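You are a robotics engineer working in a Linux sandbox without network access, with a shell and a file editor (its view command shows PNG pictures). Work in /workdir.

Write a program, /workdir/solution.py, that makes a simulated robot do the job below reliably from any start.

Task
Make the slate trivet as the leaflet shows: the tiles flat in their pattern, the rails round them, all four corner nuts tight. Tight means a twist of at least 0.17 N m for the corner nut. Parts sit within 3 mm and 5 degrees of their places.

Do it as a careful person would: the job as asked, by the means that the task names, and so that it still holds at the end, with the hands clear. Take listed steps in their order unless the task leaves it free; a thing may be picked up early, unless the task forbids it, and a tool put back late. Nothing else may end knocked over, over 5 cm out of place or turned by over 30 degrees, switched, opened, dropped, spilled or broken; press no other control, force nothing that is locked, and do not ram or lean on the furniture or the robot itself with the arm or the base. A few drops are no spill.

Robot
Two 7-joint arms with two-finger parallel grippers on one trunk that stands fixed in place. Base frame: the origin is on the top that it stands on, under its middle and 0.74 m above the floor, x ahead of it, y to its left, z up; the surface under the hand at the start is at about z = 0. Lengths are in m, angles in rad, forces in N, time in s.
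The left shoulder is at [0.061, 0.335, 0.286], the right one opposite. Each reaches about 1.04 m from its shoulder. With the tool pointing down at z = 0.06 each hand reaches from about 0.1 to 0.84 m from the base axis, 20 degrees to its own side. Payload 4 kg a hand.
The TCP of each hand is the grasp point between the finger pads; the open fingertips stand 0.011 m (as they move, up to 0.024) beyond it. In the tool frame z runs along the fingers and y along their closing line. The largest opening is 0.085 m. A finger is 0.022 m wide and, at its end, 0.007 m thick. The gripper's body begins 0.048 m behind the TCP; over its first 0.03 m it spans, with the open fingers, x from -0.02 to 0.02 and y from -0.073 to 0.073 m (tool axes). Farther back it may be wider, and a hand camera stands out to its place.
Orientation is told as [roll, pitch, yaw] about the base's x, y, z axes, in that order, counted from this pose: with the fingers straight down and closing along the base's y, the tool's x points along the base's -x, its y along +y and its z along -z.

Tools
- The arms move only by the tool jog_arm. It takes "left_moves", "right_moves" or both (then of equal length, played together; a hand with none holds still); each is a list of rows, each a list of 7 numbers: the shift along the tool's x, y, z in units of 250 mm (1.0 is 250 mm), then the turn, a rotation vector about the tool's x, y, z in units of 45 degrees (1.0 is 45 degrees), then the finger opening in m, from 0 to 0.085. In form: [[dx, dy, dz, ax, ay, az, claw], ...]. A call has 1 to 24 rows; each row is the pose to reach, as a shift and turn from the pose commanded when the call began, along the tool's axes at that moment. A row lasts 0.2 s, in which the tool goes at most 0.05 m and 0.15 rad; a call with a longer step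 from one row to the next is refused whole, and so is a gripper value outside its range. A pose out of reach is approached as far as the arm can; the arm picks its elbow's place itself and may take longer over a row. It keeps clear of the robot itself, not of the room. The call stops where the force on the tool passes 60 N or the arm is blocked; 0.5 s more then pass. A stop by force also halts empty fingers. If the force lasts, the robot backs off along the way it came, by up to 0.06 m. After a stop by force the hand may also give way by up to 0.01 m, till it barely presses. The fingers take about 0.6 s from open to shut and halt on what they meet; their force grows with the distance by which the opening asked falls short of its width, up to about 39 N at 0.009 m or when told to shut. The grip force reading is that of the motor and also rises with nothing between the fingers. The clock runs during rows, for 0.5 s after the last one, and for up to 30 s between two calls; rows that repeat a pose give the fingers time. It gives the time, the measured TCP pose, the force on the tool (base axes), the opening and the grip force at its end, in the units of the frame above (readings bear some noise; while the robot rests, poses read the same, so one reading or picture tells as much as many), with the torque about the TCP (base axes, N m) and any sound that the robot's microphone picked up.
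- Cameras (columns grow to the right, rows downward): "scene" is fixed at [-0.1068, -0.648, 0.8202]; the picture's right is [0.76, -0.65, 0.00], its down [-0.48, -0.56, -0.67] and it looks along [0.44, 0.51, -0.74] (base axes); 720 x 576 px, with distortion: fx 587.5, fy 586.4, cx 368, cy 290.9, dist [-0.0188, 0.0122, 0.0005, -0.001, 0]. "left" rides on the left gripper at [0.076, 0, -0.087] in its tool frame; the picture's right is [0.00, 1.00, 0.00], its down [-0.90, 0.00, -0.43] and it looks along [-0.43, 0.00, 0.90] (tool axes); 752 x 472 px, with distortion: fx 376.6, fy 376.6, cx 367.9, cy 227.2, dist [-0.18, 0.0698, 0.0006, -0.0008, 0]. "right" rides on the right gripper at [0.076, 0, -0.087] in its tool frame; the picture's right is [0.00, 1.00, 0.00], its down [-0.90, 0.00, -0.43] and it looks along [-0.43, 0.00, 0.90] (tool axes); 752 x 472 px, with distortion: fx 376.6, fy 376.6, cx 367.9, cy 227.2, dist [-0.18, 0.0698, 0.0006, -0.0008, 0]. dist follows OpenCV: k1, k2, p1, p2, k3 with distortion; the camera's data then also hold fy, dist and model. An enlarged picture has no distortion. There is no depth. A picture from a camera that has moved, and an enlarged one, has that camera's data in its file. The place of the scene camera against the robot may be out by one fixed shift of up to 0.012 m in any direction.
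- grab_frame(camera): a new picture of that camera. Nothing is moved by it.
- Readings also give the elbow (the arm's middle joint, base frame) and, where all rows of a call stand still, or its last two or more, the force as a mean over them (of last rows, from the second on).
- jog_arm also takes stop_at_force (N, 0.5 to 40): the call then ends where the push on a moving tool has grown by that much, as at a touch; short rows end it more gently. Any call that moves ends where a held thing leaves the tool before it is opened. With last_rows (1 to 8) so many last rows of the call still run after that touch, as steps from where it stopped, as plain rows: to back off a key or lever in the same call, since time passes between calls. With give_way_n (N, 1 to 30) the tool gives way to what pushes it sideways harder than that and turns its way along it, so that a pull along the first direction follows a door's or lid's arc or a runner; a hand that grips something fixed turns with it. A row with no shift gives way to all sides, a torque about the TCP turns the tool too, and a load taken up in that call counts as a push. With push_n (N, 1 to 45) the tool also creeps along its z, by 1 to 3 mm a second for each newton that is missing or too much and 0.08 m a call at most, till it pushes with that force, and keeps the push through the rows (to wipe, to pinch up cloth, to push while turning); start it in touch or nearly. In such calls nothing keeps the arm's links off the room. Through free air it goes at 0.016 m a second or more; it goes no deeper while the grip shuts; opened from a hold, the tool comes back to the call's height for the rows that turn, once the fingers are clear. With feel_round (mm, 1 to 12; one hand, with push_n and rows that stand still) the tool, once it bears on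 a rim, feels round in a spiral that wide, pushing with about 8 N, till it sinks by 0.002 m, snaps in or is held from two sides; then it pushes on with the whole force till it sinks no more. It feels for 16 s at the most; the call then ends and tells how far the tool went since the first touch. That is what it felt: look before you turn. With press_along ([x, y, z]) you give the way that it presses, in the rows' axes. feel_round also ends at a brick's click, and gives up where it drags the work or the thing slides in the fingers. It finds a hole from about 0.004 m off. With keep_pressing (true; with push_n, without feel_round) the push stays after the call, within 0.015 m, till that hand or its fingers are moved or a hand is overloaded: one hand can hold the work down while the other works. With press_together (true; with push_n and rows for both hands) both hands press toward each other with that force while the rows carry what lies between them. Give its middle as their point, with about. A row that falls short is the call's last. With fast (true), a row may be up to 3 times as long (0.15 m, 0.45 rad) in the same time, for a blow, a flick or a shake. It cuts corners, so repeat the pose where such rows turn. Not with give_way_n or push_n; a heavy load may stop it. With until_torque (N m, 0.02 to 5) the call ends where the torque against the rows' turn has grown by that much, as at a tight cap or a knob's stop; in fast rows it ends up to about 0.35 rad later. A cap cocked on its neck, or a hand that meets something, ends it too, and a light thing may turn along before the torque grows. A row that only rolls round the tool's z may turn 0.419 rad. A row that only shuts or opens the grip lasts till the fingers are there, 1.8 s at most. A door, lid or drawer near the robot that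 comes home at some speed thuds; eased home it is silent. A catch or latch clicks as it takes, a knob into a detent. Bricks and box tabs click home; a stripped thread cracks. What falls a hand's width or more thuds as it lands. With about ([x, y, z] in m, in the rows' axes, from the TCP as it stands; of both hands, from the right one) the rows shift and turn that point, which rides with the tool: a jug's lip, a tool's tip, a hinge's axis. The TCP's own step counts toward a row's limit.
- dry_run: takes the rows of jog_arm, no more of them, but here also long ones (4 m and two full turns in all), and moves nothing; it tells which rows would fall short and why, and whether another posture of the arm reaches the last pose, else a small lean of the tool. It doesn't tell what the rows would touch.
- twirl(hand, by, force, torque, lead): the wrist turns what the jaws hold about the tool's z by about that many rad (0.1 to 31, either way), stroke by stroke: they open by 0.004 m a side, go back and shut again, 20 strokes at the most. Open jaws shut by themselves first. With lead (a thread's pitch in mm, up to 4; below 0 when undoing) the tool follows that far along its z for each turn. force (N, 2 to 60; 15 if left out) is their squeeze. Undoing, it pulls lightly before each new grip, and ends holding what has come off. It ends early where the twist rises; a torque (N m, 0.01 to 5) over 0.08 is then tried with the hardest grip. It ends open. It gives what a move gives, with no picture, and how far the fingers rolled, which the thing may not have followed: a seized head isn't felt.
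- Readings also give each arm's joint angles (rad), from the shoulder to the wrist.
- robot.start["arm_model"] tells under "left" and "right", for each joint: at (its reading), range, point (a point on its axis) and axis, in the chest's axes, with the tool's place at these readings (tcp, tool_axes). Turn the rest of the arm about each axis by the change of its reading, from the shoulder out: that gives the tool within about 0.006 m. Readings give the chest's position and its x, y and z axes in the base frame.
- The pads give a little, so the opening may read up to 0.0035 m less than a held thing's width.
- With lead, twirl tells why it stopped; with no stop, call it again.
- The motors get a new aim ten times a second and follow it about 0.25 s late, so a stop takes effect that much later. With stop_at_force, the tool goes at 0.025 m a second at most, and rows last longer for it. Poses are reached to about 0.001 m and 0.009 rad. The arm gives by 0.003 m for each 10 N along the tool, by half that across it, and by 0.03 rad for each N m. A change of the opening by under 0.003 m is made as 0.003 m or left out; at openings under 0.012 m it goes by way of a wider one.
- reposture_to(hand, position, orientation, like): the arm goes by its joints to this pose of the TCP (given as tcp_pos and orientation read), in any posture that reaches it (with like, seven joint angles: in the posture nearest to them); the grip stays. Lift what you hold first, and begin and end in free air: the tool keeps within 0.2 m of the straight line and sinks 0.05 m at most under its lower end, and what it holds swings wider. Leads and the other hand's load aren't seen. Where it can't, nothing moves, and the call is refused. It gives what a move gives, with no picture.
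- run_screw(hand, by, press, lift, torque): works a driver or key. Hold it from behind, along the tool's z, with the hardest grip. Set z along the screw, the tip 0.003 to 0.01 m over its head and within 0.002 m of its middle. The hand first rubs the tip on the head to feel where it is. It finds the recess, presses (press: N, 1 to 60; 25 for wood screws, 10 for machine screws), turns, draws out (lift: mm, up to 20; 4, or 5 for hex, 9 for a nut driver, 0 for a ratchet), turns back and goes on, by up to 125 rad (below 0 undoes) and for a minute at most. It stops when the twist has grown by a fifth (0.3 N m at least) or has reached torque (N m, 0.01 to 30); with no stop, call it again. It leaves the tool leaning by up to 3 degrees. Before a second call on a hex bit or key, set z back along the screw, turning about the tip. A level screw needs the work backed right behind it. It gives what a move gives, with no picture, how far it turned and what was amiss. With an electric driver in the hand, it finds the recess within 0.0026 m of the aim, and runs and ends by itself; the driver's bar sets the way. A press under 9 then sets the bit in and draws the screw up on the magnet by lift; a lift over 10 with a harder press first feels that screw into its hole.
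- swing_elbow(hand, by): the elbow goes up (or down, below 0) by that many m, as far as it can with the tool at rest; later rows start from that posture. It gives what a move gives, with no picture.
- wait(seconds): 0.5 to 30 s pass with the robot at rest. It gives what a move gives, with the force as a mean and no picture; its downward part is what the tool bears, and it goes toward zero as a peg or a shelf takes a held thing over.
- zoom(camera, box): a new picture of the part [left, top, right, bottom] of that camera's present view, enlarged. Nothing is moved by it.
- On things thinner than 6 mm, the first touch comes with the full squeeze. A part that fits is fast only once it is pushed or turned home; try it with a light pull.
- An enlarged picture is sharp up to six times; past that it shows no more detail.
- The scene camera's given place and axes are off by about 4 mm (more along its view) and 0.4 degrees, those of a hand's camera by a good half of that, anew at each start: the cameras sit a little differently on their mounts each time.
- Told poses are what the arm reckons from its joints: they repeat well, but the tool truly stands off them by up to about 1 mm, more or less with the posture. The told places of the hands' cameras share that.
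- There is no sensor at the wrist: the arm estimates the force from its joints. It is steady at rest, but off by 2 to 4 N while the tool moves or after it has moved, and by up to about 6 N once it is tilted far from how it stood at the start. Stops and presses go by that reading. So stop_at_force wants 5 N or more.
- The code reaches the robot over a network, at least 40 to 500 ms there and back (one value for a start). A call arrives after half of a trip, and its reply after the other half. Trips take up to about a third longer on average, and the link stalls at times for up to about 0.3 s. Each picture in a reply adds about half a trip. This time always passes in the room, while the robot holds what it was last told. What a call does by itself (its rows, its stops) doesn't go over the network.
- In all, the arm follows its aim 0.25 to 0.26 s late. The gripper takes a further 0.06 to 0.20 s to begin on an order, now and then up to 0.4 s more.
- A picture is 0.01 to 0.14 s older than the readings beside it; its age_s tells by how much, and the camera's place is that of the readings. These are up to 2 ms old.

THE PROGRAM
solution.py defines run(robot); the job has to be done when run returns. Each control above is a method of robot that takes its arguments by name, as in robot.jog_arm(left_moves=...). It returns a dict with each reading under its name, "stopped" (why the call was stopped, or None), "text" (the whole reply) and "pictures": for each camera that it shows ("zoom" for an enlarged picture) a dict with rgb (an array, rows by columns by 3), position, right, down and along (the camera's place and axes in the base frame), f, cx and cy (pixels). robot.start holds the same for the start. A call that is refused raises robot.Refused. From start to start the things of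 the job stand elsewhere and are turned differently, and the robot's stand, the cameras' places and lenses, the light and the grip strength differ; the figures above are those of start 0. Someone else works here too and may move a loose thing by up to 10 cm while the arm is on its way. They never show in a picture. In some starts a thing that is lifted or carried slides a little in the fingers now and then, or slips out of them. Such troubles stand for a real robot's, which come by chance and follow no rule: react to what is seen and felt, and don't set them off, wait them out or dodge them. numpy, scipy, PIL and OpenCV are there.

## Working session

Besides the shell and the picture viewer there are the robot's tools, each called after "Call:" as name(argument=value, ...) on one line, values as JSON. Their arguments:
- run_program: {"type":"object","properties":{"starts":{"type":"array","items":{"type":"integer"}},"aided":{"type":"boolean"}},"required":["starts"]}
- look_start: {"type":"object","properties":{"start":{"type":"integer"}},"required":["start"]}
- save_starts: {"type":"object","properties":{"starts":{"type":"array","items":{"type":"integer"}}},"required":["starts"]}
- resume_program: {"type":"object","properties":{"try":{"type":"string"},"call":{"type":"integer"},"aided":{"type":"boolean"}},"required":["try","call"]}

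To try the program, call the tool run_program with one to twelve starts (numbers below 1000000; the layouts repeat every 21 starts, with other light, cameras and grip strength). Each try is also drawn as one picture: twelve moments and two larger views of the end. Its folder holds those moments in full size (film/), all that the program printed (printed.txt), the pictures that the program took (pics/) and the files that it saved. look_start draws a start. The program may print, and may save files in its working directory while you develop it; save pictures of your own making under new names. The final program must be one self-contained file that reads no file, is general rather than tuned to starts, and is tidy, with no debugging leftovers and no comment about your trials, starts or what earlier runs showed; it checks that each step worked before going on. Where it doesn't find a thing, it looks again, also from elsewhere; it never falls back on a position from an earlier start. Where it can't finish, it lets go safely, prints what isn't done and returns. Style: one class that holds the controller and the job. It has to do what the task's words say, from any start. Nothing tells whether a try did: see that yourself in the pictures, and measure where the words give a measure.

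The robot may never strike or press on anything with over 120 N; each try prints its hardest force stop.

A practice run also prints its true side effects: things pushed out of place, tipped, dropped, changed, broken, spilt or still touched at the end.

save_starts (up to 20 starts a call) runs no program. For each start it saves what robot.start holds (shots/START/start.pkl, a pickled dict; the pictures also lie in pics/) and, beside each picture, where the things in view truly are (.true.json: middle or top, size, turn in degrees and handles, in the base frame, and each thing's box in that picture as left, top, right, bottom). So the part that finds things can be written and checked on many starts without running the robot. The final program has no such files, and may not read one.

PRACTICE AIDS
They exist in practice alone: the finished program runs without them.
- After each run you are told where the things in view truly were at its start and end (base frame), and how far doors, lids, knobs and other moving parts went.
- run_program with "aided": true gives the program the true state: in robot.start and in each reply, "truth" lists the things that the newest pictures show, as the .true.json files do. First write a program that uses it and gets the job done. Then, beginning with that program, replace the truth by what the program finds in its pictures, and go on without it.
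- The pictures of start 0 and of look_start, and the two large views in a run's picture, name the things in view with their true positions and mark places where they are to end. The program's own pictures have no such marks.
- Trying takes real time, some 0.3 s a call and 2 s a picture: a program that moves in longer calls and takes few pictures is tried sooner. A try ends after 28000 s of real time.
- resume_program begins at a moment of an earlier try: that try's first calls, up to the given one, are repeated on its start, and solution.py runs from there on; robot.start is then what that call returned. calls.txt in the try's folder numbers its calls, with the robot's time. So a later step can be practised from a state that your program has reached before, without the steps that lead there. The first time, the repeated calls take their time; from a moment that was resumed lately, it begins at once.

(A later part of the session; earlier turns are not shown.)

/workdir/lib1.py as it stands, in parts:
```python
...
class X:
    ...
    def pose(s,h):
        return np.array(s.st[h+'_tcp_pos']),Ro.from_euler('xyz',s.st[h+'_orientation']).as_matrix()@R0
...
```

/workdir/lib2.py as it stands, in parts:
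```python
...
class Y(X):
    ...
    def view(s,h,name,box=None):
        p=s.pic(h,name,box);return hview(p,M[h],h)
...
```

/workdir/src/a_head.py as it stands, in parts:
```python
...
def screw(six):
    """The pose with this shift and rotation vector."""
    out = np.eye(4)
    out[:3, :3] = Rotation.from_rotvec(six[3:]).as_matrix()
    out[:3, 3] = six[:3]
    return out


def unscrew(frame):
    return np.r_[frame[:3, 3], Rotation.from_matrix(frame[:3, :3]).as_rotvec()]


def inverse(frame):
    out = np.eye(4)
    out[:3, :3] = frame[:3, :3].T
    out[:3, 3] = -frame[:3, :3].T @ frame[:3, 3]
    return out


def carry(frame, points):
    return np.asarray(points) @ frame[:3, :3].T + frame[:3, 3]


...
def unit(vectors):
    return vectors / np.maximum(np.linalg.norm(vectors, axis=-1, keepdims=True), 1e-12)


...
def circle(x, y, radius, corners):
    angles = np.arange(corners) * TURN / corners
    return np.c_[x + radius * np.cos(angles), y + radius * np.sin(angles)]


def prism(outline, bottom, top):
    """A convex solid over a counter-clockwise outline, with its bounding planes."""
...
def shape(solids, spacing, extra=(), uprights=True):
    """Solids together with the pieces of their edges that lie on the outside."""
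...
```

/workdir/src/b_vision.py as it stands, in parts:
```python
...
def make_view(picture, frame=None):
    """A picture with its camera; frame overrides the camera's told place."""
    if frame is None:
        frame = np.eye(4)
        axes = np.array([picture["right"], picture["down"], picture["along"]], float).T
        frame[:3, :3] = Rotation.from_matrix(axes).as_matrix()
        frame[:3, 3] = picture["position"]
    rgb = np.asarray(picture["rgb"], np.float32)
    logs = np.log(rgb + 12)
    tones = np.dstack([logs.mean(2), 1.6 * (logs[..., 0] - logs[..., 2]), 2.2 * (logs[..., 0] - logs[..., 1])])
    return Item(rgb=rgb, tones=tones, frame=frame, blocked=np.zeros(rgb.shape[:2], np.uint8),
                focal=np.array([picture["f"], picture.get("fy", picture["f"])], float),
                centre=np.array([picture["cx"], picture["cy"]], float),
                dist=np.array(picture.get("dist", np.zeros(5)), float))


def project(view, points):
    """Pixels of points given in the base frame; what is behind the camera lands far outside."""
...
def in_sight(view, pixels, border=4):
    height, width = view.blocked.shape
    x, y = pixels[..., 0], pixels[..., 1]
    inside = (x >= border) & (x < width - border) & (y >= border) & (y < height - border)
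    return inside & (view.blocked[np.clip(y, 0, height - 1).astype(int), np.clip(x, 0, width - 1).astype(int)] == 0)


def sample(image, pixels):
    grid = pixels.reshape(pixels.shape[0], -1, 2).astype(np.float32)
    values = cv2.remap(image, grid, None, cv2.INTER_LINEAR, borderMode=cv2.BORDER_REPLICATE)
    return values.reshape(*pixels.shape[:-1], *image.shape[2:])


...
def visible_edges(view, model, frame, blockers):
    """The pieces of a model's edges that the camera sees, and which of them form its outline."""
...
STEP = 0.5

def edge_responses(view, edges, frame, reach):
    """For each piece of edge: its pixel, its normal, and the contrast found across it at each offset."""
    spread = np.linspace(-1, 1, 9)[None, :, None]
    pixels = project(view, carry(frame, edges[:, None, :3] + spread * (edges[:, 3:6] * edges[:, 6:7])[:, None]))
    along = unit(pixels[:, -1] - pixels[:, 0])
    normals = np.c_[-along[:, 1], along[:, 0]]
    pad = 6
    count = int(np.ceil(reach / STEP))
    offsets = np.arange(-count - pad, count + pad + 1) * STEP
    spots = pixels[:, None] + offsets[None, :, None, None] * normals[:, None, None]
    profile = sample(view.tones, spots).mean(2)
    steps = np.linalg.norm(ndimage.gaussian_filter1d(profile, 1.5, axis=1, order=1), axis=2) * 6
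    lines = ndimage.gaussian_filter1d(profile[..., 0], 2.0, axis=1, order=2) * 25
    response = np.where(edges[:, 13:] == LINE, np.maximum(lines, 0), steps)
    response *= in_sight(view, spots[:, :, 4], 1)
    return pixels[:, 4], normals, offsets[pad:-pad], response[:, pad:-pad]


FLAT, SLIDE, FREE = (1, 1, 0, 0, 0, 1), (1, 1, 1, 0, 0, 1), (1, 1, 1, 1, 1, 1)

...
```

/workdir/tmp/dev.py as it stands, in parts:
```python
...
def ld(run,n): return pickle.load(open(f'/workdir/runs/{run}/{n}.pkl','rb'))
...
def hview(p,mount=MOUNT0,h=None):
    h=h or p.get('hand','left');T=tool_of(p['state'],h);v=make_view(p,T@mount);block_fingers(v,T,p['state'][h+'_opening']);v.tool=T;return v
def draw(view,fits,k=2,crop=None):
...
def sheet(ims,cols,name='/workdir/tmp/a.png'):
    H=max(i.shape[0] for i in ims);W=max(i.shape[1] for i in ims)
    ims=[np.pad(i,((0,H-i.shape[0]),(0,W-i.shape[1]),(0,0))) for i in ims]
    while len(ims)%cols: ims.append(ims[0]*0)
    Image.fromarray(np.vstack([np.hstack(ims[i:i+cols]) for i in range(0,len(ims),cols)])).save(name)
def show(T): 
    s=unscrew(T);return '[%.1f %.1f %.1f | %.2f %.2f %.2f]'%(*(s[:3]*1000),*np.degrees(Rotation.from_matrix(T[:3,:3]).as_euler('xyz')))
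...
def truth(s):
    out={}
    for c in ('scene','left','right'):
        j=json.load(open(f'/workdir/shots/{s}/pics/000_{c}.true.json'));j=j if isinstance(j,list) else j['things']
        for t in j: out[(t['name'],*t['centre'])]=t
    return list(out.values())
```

View /workdir/tmp/a.png

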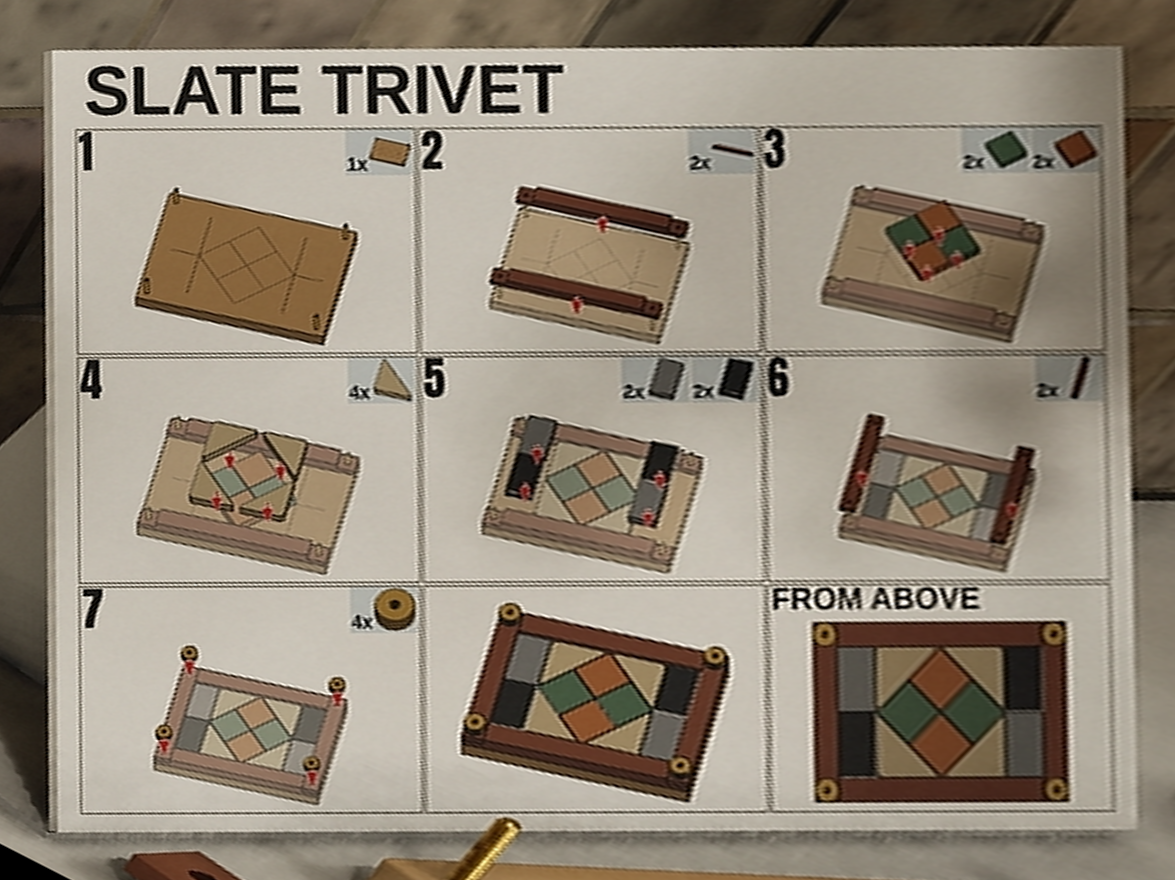

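```bash
cd /workdir; python - <<'EOF'
s=open('src/b_vision.py').read()
s=s.replace('''    tones = np.dstack([logs.mean(2), 1.6 * (logs[..., 0] - logs[..., 2]), 2.2 * (logs[..., 0] - logs[..., 1])])
''','''    tones = np.dstack([logs.mean(2), logs[..., 0] - logs[..., 2], logs[..., 0] - logs[..., 1]])
''').replace('''    """A picture with its camera; frame overrides the camera's told place."""''','''    """A picture with its camera. Its tones are the logs of brightness, red over blue and red over green."""''')
s=s.replace("profile = sample(view.tones, spots).mean(2)","profile = sample(view.tones, spots).mean(2) * (1, 1.6, 2.2)")
s=s[:s.index('FLAT, SLIDE, FREE')]
s+='''def best_match(jacobian, strengths, offsets, slack, finest):
    """The change of pose that lays most edge pieces on found edges, by a search from coarse to fine."""
    dice, index = np.random.default_rng(0), np.arange(len(jacobian))
    changes = np.vstack([np.zeros(6), dice.normal(size=(1500, 6)) * slack])
    width = max(finest, offsets[-1] / 6)
    while True:
        span = int(np.ceil(1.5 * width / STEP))
        dome = -0.4 * (np.arange(-span, span + 1) * STEP / width) ** 2
        near = ndimage.grey_dilation(strengths, structure=dome[None], mode="constant").clip(0)
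        near[:, [0, -1]] = 0
        bins = np.clip((changes @ jacobian.T - offsets[0]) / STEP + 0.5, 0, len(offsets) - 1).astype(int)
        score = near[index, bins].sum(1) - 0.15 * ((changes / slack) ** 2).sum(1)
        changes = changes[np.argsort(-score)[:50]]
        if width <= finest:
            return changes[0]
        scaled = jacobian * slack / (0.6 * width)
        spread = np.linalg.cholesky(np.linalg.inv(scaled.T @ scaled / len(scaled) + 4 * np.eye(6)))
        changes = np.vstack([changes, changes.repeat(30, 0) + dice.normal(size=(1500, 6)) @ spread.T * slack])
        width = max(finest, 0.6 * width)


def fit(view, model, frame, slack, blockers=()):
    """Fit a model to the edges of a picture.

    slack gives, for each shift and turn in the model's own axes, how far the guess may be out.
    The result holds the pose, the share of the outline that was found, and the pose's uncertainty.
    """
    slack, start = np.maximum(np.array(slack, float), 1e-7), frame
    finest = max(0.7, 0.00025 * view.focal[0] / np.linalg.norm(frame[:3, 3] - view.frame[:3, 3]))
    for stage, leeway in enumerate((slack, slack / 4, slack * 0)):
        edges, outline = visible_edges(view, model, frame, blockers)
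        if outline.sum() < 4:
            return Item(frame=start, share=0.0, seen=0, doubt=slack)
        pixels, normals = edge_pixels(view, edges, frame)
        nudges = [project(view, carry(frame @ screw(1e-5 * axis), edges[:, :3])) for axis in np.eye(6)]
        jacobian = np.stack([((nudged - pixels[:, 4]) * normals).sum(1) / 1e-5 for nudged in nudges], 1)
        reach = min(70, 2.2 * np.linalg.norm(jacobian * leeway, axis=1).max() + 3 * finest)
        offsets, response = edge_responses(view, edges, pixels, normals, reach)
        peaks = np.where(response >= ndimage.maximum_filter1d(response, 3), response, 0)
        strengths = peaks ** 2 / (peaks ** 2 + 0.1 ** 2) * np.where(outline, 1.0, 0.4)[:, None]
        if stage < 2:
            frame = frame @ screw(best_match(jacobian, strengths, offsets, leeway, finest))
    drift, change, index = unscrew(inverse(start) @ frame), np.zeros(6), np.arange(len(edges))
    for _ in range(6):
        nearness = np.exp(-0.5 * ((offsets - (jacobian @ change)[:, None]) / finest) ** 2)
        best = np.clip((strengths * nearness).argmax(1), 1, len(offsets) - 2)
        before, peak, after = (response[index, best + k] for k in (-1, 0, 1))
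        found = offsets[best] + STEP * np.clip(0.5 * (before - after) / np.minimum(before - 2 * peak + after, -1e-6), -1, 1)
        miss = (found - jacobian @ change) / finest
        weight = strengths[index, best] / (1 + miss ** 2) ** 2 / finest ** 2
        normal = jacobian.T @ (weight[:, None] * jacobian) + np.diag(1 / slack ** 2)
        change = np.linalg.solve(normal, jacobian.T @ (weight * found) - drift / slack ** 2)
    good = (np.abs(miss) < 1.6) & (peaks[index, best] > 0.06)
    return Item(frame=frame @ screw(change), share=good[outline].mean(), seen=int(outline.sum()), edges=edges,
                good=good, outline=outline, normals=normals, pixels=pixels[:, 4] + normals * found[:, None],
                doubt=np.sqrt(np.diag(np.linalg.inv(normal))))
'''
a=s.index('def edge_responses');b=s.index('def best_match')
s=s[:a]+'''def edge_pixels(view, edges, frame):
    """Nine pixels along each piece of edge, and its normal in the picture."""
    spread = np.linspace(-1, 1, 9)[None, :, None]
    pixels = project(view, carry(frame, edges[:, None, :3] + spread * (edges[:, 3:6] * edges[:, 6:7])[:, None]))
    along = unit(pixels[:, -1] - pixels[:, 0])
    return pixels, np.c_[-along[:, 1], along[:, 0]]


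def edge_responses(view, edges, pixels, normals, reach):
    """The contrast found across each piece of edge at each offset."""
    pad, count = 6, int(np.ceil(reach / STEP))
    offsets = np.arange(-count - pad, count + pad + 1) * STEP
    spots = pixels[:, None] + offsets[None, :, None, None] * normals[:, None, None]
    profile = sample(view.tones, spots).mean(2) * (1, 1.6, 2.2)
    steps = np.linalg.norm(ndimage.gaussian_filter1d(profile, 1.5, axis=1, order=1), axis=2) * 6
    lines = ndimage.gaussian_filter1d(profile[..., 0], 2.0, axis=1, order=2) * 25
    response = np.where(edges[:, 13:] == LINE, np.maximum(lines, 0), steps) * in_sight(view, spots[:, :, 4], 1)
    return offsets[pad:-pad], response[:, pad:-pad]


'''+s[b:]
open('src/b_vision.py','w').write(s)
EOF
cat > tmp/t3.py <<'EOF'
exec(open('tmp/dev.py').read())
M=pickle.load(open('tmp/mount1.pkl','rb'));B=pose(.4445,-.0009,.02,np.radians(-93))
c=FIELD_Y-TILE_INSET-CORNER_MIDDLE;goal=B@pose(c,c,0,np.pi);TR=truth(1)
T=pose(.3815,.3172,0,np.radians(-93.3))
data=[('014_start1',f't{k}',T) for k in range(4)]+[('014_start1','t7',goal),('015_start1','t7',goal),('016_start1','d0',goal),('016_start1','d6',goal),('016_start1','d7',goal@pose(-.04,.016))]
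obs=[];ims=[]
for run,n,G in data:
    v=hview(ld(run,n),M['left']);t=time.time();r=fit(v,CORNER,G,(.006,.006,0,0,0,.08));print(n,show(inverse(G)@r.frame),round(r.share,2),round(time.time()-t,3));obs.append((v,r));ims.append(draw(v,[r],1)[:330,100:650])
v=hview(ld('014_start1','g1'),M['left']);r=fit(v,END,pose(.459,.511,0,np.radians(-56)),(.006,.006,0,0,0,.08));print(show(r.frame),r.share);ims[-1]=draw(v,[r],1)[:330,100:650]
sheet(ims,3)
def f(x):
    out=[]
    for i,(v,r) in enumerate(obs):
        k=r.good&r.outline&(np.abs(r.edges[:,9])>.5);e=r.edges[k];P=e[:,:3].copy();n=e[:,10:13]
        cls=np.where(n[:,0]*n[:,1]>.1,np.where(n[:,0]>0,0,1),np.where(n[:,:2].sum(1)<0,2,3))
        P+=n*x[cls][:,None];j=0 if i<4 else i-3
        X=carry((T if i<4 else r.frame)@pose(x[4+3*j],x[5+3*j],0,x[6+3*j]),P)
        out.append(((project(v,X)-r.pixels[k])*r.normals[k]).sum(1)*np.linalg.norm(X-v.frame[:3,3],axis=1)/v.focal[0]*1000)
    return np.r_[np.concatenate(out),x[2]*1e5]
s=least_squares(f,np.zeros(4+18),x_scale=.001,loss='soft_l1',f_scale=.2);print('hyp apex leg tip',s.x[:4]*1000,np.std(s.fun))
for n,G in (('n1',pose(.4659,.2659)),('n1z',pose(.4659,.2659))):
    v=hview(ld('009_start1',n),M['left'])
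    for R in (.012,.0125,.013):
        for H in (.012,.013,.014):
            m=shape([prism(circle(0,0,R,24),0,H)],1,rim(0,0,H,.0034),uprights=False);r=fit(v,m,G,(.002,.002,0,0,0,0));print(n,R,H,show(r.frame),round(r.share,2))
EOF
python tmp/t3.py
```

```text
t0 [0.5 -1.0 -0.0 | 0.00 -0.00 -0.00] 0.75 0.015
t1 [0.1 0.4 -0.0 | 0.00 -0.00 -0.01] 1.0 0.016
t2 [-0.2 0.3 -0.0 | 0.00 -0.00 0.01] 0.88 0.015
t3 [-0.1 -0.3 -0.0 | 0.00 0.00 0.07] 0.81 0.016
t7 [-0.7 10.7 -0.0 | 0.00 -0.00 -0.22] 1.0 0.016
t7 [0.2 10.9 -0.0 | -0.00 0.00 -0.13] 1.0 0.017
d0 [-0.7 0.1 -0.0 | 0.00 -0.00 -0.59] 0.97 0.016
d6 [-0.8 0.1 -0.0 | 0.00 -0.00 -1.14] 1.0 0.016
d7 [1.1 -1.1 -0.0 | 0.00 -0.00 -0.66] 1.0 0.016
[458.8 511.4 -0.0 | 0.00 0.00 -56.16] 0.9411764705882353
hyp apex leg tip [-0.2738  0.1006 -0.     -0.1258] 0.2166962308929279
n1 0.012 0.012 [465.0 266.3 0.0 | 0.00 -0.00 -0.00] 0.69
n1 0.012 0.013 [465.8 266.0 0.0 | 0.00 0.00 -0.00] 0.75
n1 0.012 0.014 [465.7 265.7 -0.0 | 0.00 0.00 0.00] 0.78
n1 0.0125 0.012 [465.7 266.1 -0.0 | 0.00 -0.00 -0.00] 1.0
n1 0.0125 0.013 [465.7 265.5 0.0 | 0.00 -0.00 -0.00] 0.81
n1 0.0125 0.014 [465.6 264.9 -0.0 | -0.00 0.00 0.00] 0.78
n1 0.013 0.012 [465.8 266.0 -0.0 | -0.00 0.00 0.00] 0.78
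n1 0.013 0.013 [465.3 264.8 0.0 | 0.00 -0.00 -0.00] 0.72
n1 0.013 0.014 [465.7 264.1 -0.0 | 0.00 0.00 -0.00] 0.67
n1z 0.012 0.012 [465.8 266.3 0.0 | 0.00 -0.00 -0.00] 0.95
n1z 0.012 0.013 [465.8 266.4 -0.0 | 0.00 -0.00 -0.00] 1.0
n1z 0.012 0.014 [465.6 266.5 -0.0 | -0.00 -0.00 -0.00] 0.88
n1z 0.0125 0.012 [465.9 266.8 0.0 | 0.00 -0.00 0.00] 1.0
n1z 0.0125 0.013 [465.9 266.8 0.0 | 0.00 -0.00 -0.00] 0.94
n1z 0.0125 0.014 [466.0 266.9 -0.0 | 0.00 -0.00 0.00] 0.94
n1z 0.013 0.012 [465.8 267.4 0.0 | 0.00 0.00 -0.00] 1.0
n1z 0.013 0.013 [465.8 267.5 -0.0 | 0.00 0.00 -0.00] 1.0
n1z 0.013 0.014 [465.8 267.5 0.0 | 0.00 -0.00 0.00] 1.0
```

View /workdir/tmp/a.png

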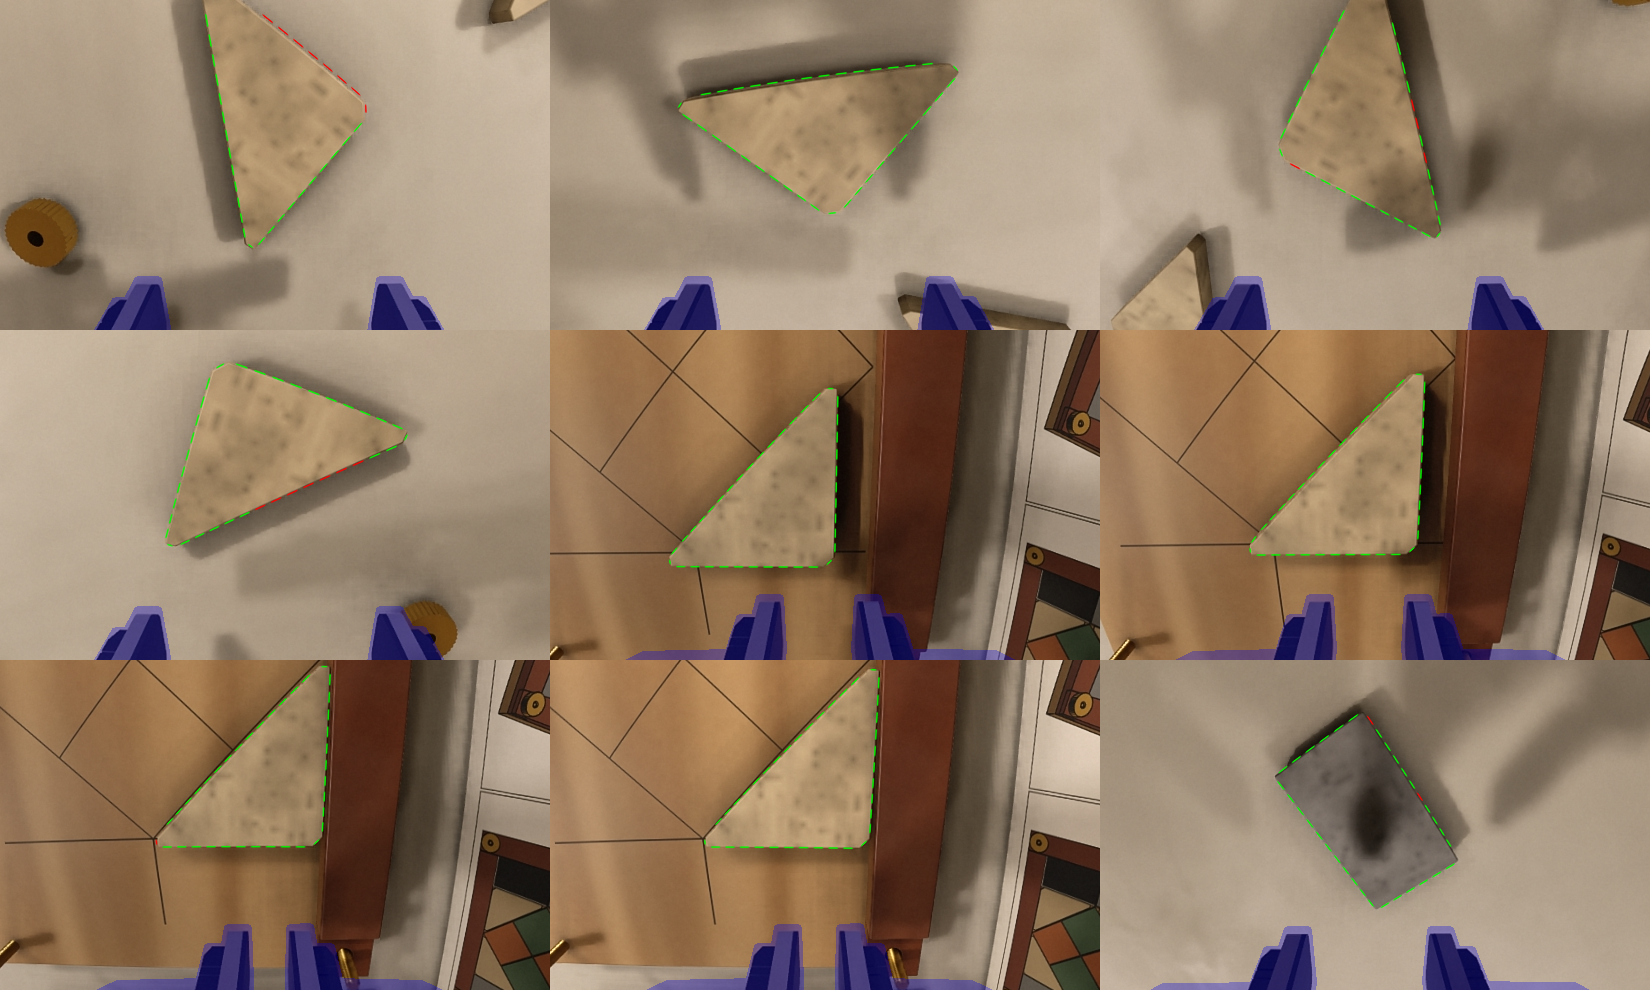

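```bash
cd /workdir; ls -la . src tmp runs; cat src/a_head.py
```

```text
.:
total 52
drwxr-xr-x  8 agent agent 4096 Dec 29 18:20 .
drwxr-xr-x 22 root  root  4096 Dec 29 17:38 ..
-rw-r--r--  1 agent agent 1893 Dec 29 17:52 lib0.py
-rw-r--r--  1 agent agent 4466 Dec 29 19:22 lib1.py
-rw-r--r--  1 agent agent 1619 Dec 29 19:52 lib2.py
drwxr-xr-x  2 agent agent 4096 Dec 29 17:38 pics
drwxr-xr-x 16 agent agent 4096 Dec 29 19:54 runs
drwxr-xr-x 28 agent agent 4096 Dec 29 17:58 shots
-rw-r--r--  1 agent agent 1123 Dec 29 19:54 solution.py
drwxr-xr-x  2 agent agent 4096 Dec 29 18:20 src
drwxr-xr-x  3 agent agent 4096 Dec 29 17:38 start0
drwxr-xr-x  2 agent agent 4096 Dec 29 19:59 tmp

runs:
total 64
drwxr-xr-x 16 agent agent 4096 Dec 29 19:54 .
drwxr-xr-x  8 agent agent 4096 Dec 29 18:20 ..
drwxr-xr-x  3 agent agent 4096 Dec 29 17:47 002_start1
drwxr-xr-x  4 agent agent 4096 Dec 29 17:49 003_start1
drwxr-xr-x  4 agent agent 4096 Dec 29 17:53 004_start1
drwxr-xr-x  4 agent agent 4096 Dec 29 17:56 005_start1
drwxr-xr-x  4 agent agent 4096 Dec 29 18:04 007_start1
drwxr-xr-x  4 agent agent 4096 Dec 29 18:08 008_start1
drwxr-xr-x  4 agent agent 4096 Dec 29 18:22 009_start1
drwxr-xr-x  4 agent agent 4096 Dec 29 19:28 010_start1
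drwxr-xr-x  4 agent agent 4096 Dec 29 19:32 011_start1
drwxr-xr-x  4 agent agent 4096 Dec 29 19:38 012_start1
drwxr-xr-x  3 agent agent 4096 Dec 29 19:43 013_start1
drwxr-xr-x  4 agent agent 4096 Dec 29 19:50 014_start1
drwxr-xr-x  4 agent agent 4096 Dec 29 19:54 015_start1
drwxr-xr-x  4 agent agent 4096 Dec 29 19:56 016_start1

src:
total 32
drwxr-xr-x 2 agent agent 4096 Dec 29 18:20 .
drwxr-xr-x 8 agent agent 4096 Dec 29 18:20 ..
-rw-r--r-- 1 agent agent 9266 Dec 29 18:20 a_head.py
-rw-r--r-- 1 agent agent 9501 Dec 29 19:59 b_vision.py

tmp:
total 35028
drwxr-xr-x 2 agent agent     4096 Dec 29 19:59 .
drwxr-xr-x 8 agent agent     4096 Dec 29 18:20 ..
-rw-r--r-- 1 agent agent  1801419 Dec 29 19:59 a.png
-rw-r--r-- 1 agent agent  2504557 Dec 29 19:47 b.png
-rw-r--r-- 1 agent agent     4474 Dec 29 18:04 ba.py
-rw-r--r-- 1 agent agent     1774 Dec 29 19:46 col.py
-rw-r--r-- 1 agent agent     2624 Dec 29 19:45 dev.py
-rw-r--r-- 1 agent agent     1866 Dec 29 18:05 geo.py
-rw-r--r-- 1 agent agent    69513 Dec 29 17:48 lay.png
-rw-r--r-- 1 agent agent     1421 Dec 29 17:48 lay.py
-rw-r--r-- 1 agent agent     1786 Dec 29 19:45 leaf.pkl
-rw-r--r-- 1 agent agent      904 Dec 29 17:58 leaf.py
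-rw-r--r-- 1 agent agent     2259 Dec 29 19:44 leaf2.py
-rw-r--r-- 1 agent agent     1063 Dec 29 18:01 mast.py
-rw-r--r-- 1 agent agent      621 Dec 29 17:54 mos.py
-rw-r--r-- 1 agent agent      533 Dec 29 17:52 mount.py
-rw-r--r-- 1 agent agent      457 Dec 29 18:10 mount1.pkl
-rw-r--r-- 1 agent agent 25992359 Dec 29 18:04 obs.pkl
-rw-r--r-- 1 agent agent      727 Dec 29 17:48 sheet.py
-rw-r--r-- 1 agent agent  3198964 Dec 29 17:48 sheet0.png
-rw-r--r-- 1 agent agent  2219200 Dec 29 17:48 sheet1.png
-rw-r--r-- 1 agent agent     1441 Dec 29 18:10 t1.py
-rw-r--r-- 1 agent agent     1484 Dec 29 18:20 t2.py
-rw-r--r-- 1 agent agent     1867 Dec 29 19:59 t3.py
"""Assemble the slate trivet of the leaflet with two arms and their hand cameras."""
import itertools
from types import SimpleNamespace as Item

import cv2
import numpy as np
from scipy import ndimage
from scipy.optimize import least_squares
from scipy.spatial.transform import Rotation

HANDS = ("left", "right")
TURN = 2 * np.pi

# The kit (m). Board axes: x along its length, origin in the middle of its top.
BOARD_LENGTH, BOARD_WIDTH, BOARD_HEIGHT = 0.276, 0.192, 0.020
FIELD_X, FIELD_Y = 0.112, 0.070
STUD_X, STUD_Y, STUD_HEIGHT, STUD_RADIUS = 0.125, 0.083, 0.029, 0.003
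TILE_HEIGHT, TILE_INSET = 0.012, 0.0007
RAIL_WIDTH, RAIL_HEIGHT, LAP_LENGTH, HOLE_RADIUS = 0.026, 0.016, 0.0275, 0.0037
NUT_RADIUS, NUT_HEIGHT = 0.013, 0.012
PAGE_WIDTH, PAGE_HEIGHT, PAGE_LEAN = 0.430, 0.312, 0.51

# The robot (m, rad).
WIDE_OPEN = 0.085
UPPER_ARM, FOREARM, HAND_LENGTH = 0.4208, 0.3143, 0.310
TOOL_DOWN = np.diag([-1.0, 1.0, -1.0, 1.0])


# ---------------------------------------------------------------- poses

def pose(x=0.0, y=0.0, z=0.0, yaw=0.0):
    c, s = np.cos(yaw), np.sin(yaw)
    return np.array([[c, -s, 0, x], [s, c, 0, y], [0, 0, 1, z], [0, 0, 0, 1.0]])


def screw(six):
    """The pose with this shift and rotation vector."""
    out = np.eye(4)
    out[:3, :3] = Rotation.from_rotvec(six[3:]).as_matrix()
    out[:3, 3] = six[:3]
    return out


def unscrew(frame):
    return np.r_[frame[:3, 3], Rotation.from_matrix(frame[:3, :3]).as_rotvec()]


def inverse(frame):
    out = np.eye(4)
    out[:3, :3] = frame[:3, :3].T
    out[:3, 3] = -frame[:3, :3].T @ frame[:3, 3]
    return out


def carry(frame, points):
    return np.asarray(points) @ frame[:3, :3].T + frame[:3, 3]


def heading(frame):
    return np.arctan2(frame[1, 0], frame[0, 0])


def wrap(angle, period=TURN):
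    return (angle + period / 2) % period - period / 2


def unit(vectors):
    return vectors / np.maximum(np.linalg.norm(vectors, axis=-1, keepdims=True), 1e-12)


def levelled(frame, z=None):
    return pose(frame[0, 3], frame[1, 3], frame[2, 3] if z is None else z, heading(frame))


def raised(frame, by):
    return pose(z=by) @ frame


def slope(frame):
    """Angle between a frame's z axis and the vertical line."""
    return np.arccos(min(1.0, abs(frame[2, 2])))


# ---------------------------------------------------------------- shapes

def rectangle(x0, x1, y0, y1):
    return np.array([[x0, y0], [x1, y0], [x1, y1], [x0, y1]], float)


def circle(x, y, radius, corners):
    angles = np.arange(corners) * TURN / corners
    return np.c_[x + radius * np.cos(angles), y + radius * np.sin(angles)]


def prism(outline, bottom, top):
    """A convex solid over a counter-clockwise outline, with its bounding planes."""
    along = unit(np.roll(outline, -1, 0) - outline)
    outward = np.c_[along[:, 1], -along[:, 0], np.zeros(len(along))]
    normals = np.vstack([outward, [0, 0, 1], [0, 0, -1]])
    offsets = np.r_[(outward[:, :2] * outline).sum(1), top, -bottom]
    corners = np.vstack([np.c_[outline, np.full(len(outline), z)] for z in (bottom, top)])
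    return Item(outline=outline, bottom=bottom, top=top, normals=normals, offsets=offsets, corners=corners)


def placed(solid, frame):
    normals = solid.normals @ frame[:3, :3].T
    return Item(normals=normals, offsets=solid.offsets + normals @ frame[:3, 3], corners=carry(frame, solid.corners))


def outside(solid, points):
    """How far points are outside a convex solid at least (below 0 inside)."""
    return (points @ solid.normals.T - solid.offsets).max(-1)


def hides(solid, points, eye, grow=0.0):
    """Which lines of sight from the points to the eye pass through the solid."""
    near = points @ solid.normals.T - solid.offsets - grow
    far = solid.normals @ eye - solid.offsets - grow
    crossing = near / np.where(np.abs(near - far) < 1e-12, 1e-12, near - far)
    enter = np.where((near > 0) & (far <= 0), crossing, 0).max(1)
    leave = np.where((near <= 0) & (far > 0), crossing, 1).min(1)
    return (enter < leave) & ~((near > 0) & (far > 0)).any(1)


def strokes(a, b, spacing, face, other, role, trim=0.0012):
    """Short pieces of the edge a-b between two faces: middle, direction, half length, normals, role."""
    a, b = np.array(a, float), np.array(b, float)
    length = np.linalg.norm(b - a)
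    trim = min(trim, 0.15 * length)
    count = max(1, int(round((length - 2 * trim) / spacing)))
    half = (length - 2 * trim) / count / 2
    along = (b - a) / length
    return [np.r_[a + along * (trim + (2 * k + 1) * half), along, half, face, other, role] for k in range(count)]


EDGE, LINE, RIM = 0, 1, 2
UP, DOWN = np.array([0, 0, 1.0]), np.array([0, 0, -1.0])


def shape(solids, spacing, extra=(), uprights=True):
    """Solids together with the pieces of their edges that lie on the outside."""
    rows = []
    for solid in solids:
        count = len(solid.outline)
        own = []
        for k in range(count):
            a, b, side = solid.outline[k], solid.outline[(k + 1) % count], solid.normals[k]
            own += strokes([*a, solid.top], [*b, solid.top], spacing, UP, side, EDGE)
            own += strokes([*a, solid.bottom], [*b, solid.bottom], spacing, DOWN, side, EDGE)
            if uprights:
                own += strokes([*b, solid.bottom], [*b, solid.top], 0.02, solid.normals[(k + 1) % count], side, EDGE)
        rows += [row for row in own if all(outside(other, row[:3]) > 1e-5 for other in solids if other is not solid)]
    corners = np.vstack([solid.corners for solid in solids]) if solids else np.zeros((0, 3))
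    return Item(solids=solids, edges=np.array(rows + list(extra)), corners=corners)


def rim(x, y, z, radius):
    ring = circle(x, y, radius / np.cos(np.pi / 12), 12)
    return [row for a, b in zip(ring, np.roll(ring, -1, 0)) for row in strokes([*a, z], [*b, z], 1, UP, UP, RIM, 0.0003)]


def rail_shape(length, lap_on_top):
    half, side, middle = length / 2, RAIL_WIDTH / 2, length / 2 - LAP_LENGTH
    low, high = (0, RAIL_HEIGHT / 2), (RAIL_HEIGHT / 2, RAIL_HEIGHT)
    whole, inner = rectangle(-half, half, -side, side), rectangle(-middle, middle, -side, side)
    solids = [prism(inner if lap_on_top else whole, *low), prism(whole if lap_on_top else inner, *high)]
    top = RAIL_HEIGHT if lap_on_top else RAIL_HEIGHT / 2
    return shape(solids, 0.007, rim(half - side, 0, top, HOLE_RADIUS) + rim(side - half, 0, top, HOLE_RADIUS))


def board_shape():
    a, h = FIELD_Y, FIELD_Y / 2
    lines = [((a, 0), (h, h)), ((h, h), (0, a)), ((0, a), (-h, h)), ((-h, h), (-a, 0)), ((0, 0), (h, h)),
             ((0, 0), (-h, h)), ((a, 0), (a, a)), ((a, 0), (a, -a)), ((a, 0), (FIELD_X, 0))]
    marks = [row for sign in (1, -1) for p, q in np.array(lines) * sign
             for row in strokes([*p, 0], [*q, 0], 0.007, UP, UP, LINE, 0.004)]
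    slab = prism(rectangle(-BOARD_LENGTH / 2, BOARD_LENGTH / 2, -BOARD_WIDTH / 2, BOARD_WIDTH / 2), -0.013, 0)
    return shape([slab], 0.010, marks)


SQUARE_HALF = FIELD_Y / np.sqrt(8) - TILE_INSET
END_HALF_X, END_HALF_Y = (FIELD_X - FIELD_Y) / 2 - TILE_INSET, FIELD_Y / 2 - TILE_INSET
CORNER_LEG, CORNER_CLIP = FIELD_Y - TILE_INSET * (2 + np.sqrt(2)), 0.004
CORNER_MIDDLE = CORNER_LEG / 3
CORNER_OUTLINE = np.array([[CORNER_CLIP, 0], [CORNER_LEG - CORNER_CLIP, 0], [CORNER_LEG - CORNER_CLIP, CORNER_CLIP],
                           [CORNER_CLIP, CORNER_LEG - CORNER_CLIP], [0, CORNER_LEG - CORNER_CLIP],
                           [0, CORNER_CLIP]]) - CORNER_MIDDLE
SQUARE = shape([prism(rectangle(-SQUARE_HALF, SQUARE_HALF, -SQUARE_HALF, SQUARE_HALF), 0, TILE_HEIGHT)], 0.006)
END = shape([prism(rectangle(-END_HALF_X, END_HALF_X, -END_HALF_Y, END_HALF_Y), 0, TILE_HEIGHT)], 0.006)
CORNER = shape([prism(CORNER_OUTLINE, 0, TILE_HEIGHT)], 0.006)
NUT = shape([prism(circle(0, 0, NUT_RADIUS, 24), 0, NUT_HEIGHT)], 1, rim(0, 0, NUT_HEIGHT, 0.0034), uprights=False)
BOARD = board_shape()
STUDS = [prism(circle(x, y, STUD_RADIUS, 8), 0, STUD_HEIGHT) for x in (STUD_X, -STUD_X) for y in (STUD_Y, -STUD_Y)]

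# Each kind of part: its shape, how many there are, and the turn after which it looks the same.
KINDS = {
    "long rail": Item(shape=rail_shape(BOARD_LENGTH, False), count=2, period=np.pi),
    "short rail": Item(shape=rail_shape(BOARD_WIDTH, True), count=2, period=np.pi),
    "orange tile": Item(shape=SQUARE, count=2, period=np.pi / 2),
    "green tile": Item(shape=SQUARE, count=2, period=np.pi / 2),
    "beige tile": Item(shape=CORNER, count=4, period=TURN),
    "grey tile": Item(shape=END, count=2, period=np.pi),
    "black tile": Item(shape=END, count=2, period=np.pi),
    "nut": Item(shape=NUT, count=4, period=0.0),
}


def tip_length(opening):
    """How far the fingertips stand beyond the TCP: they swing on links."""
    return 0.0243 - 0.0574 * (1 - np.sqrt(1 - (opening / 0.1148 - 0.1) ** 2))


def finger_solids(opening):
    """Pad and holder of each finger, in tool axes."""
    tip, solids = tip_length(opening), []
    for sign in (1, -1):
        for half, inner, outer, front in ((0.011, 0, 0.007, tip), (0.0072, 0.007, 0.0132, tip - 0.006)):
            y0, y1 = sorted((sign * (opening / 2 + inner), sign * (opening / 2 + outer)))
            solids.append(prism(rectangle(-half, half, y0, y1), tip - 0.038, front))
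    return solids
```

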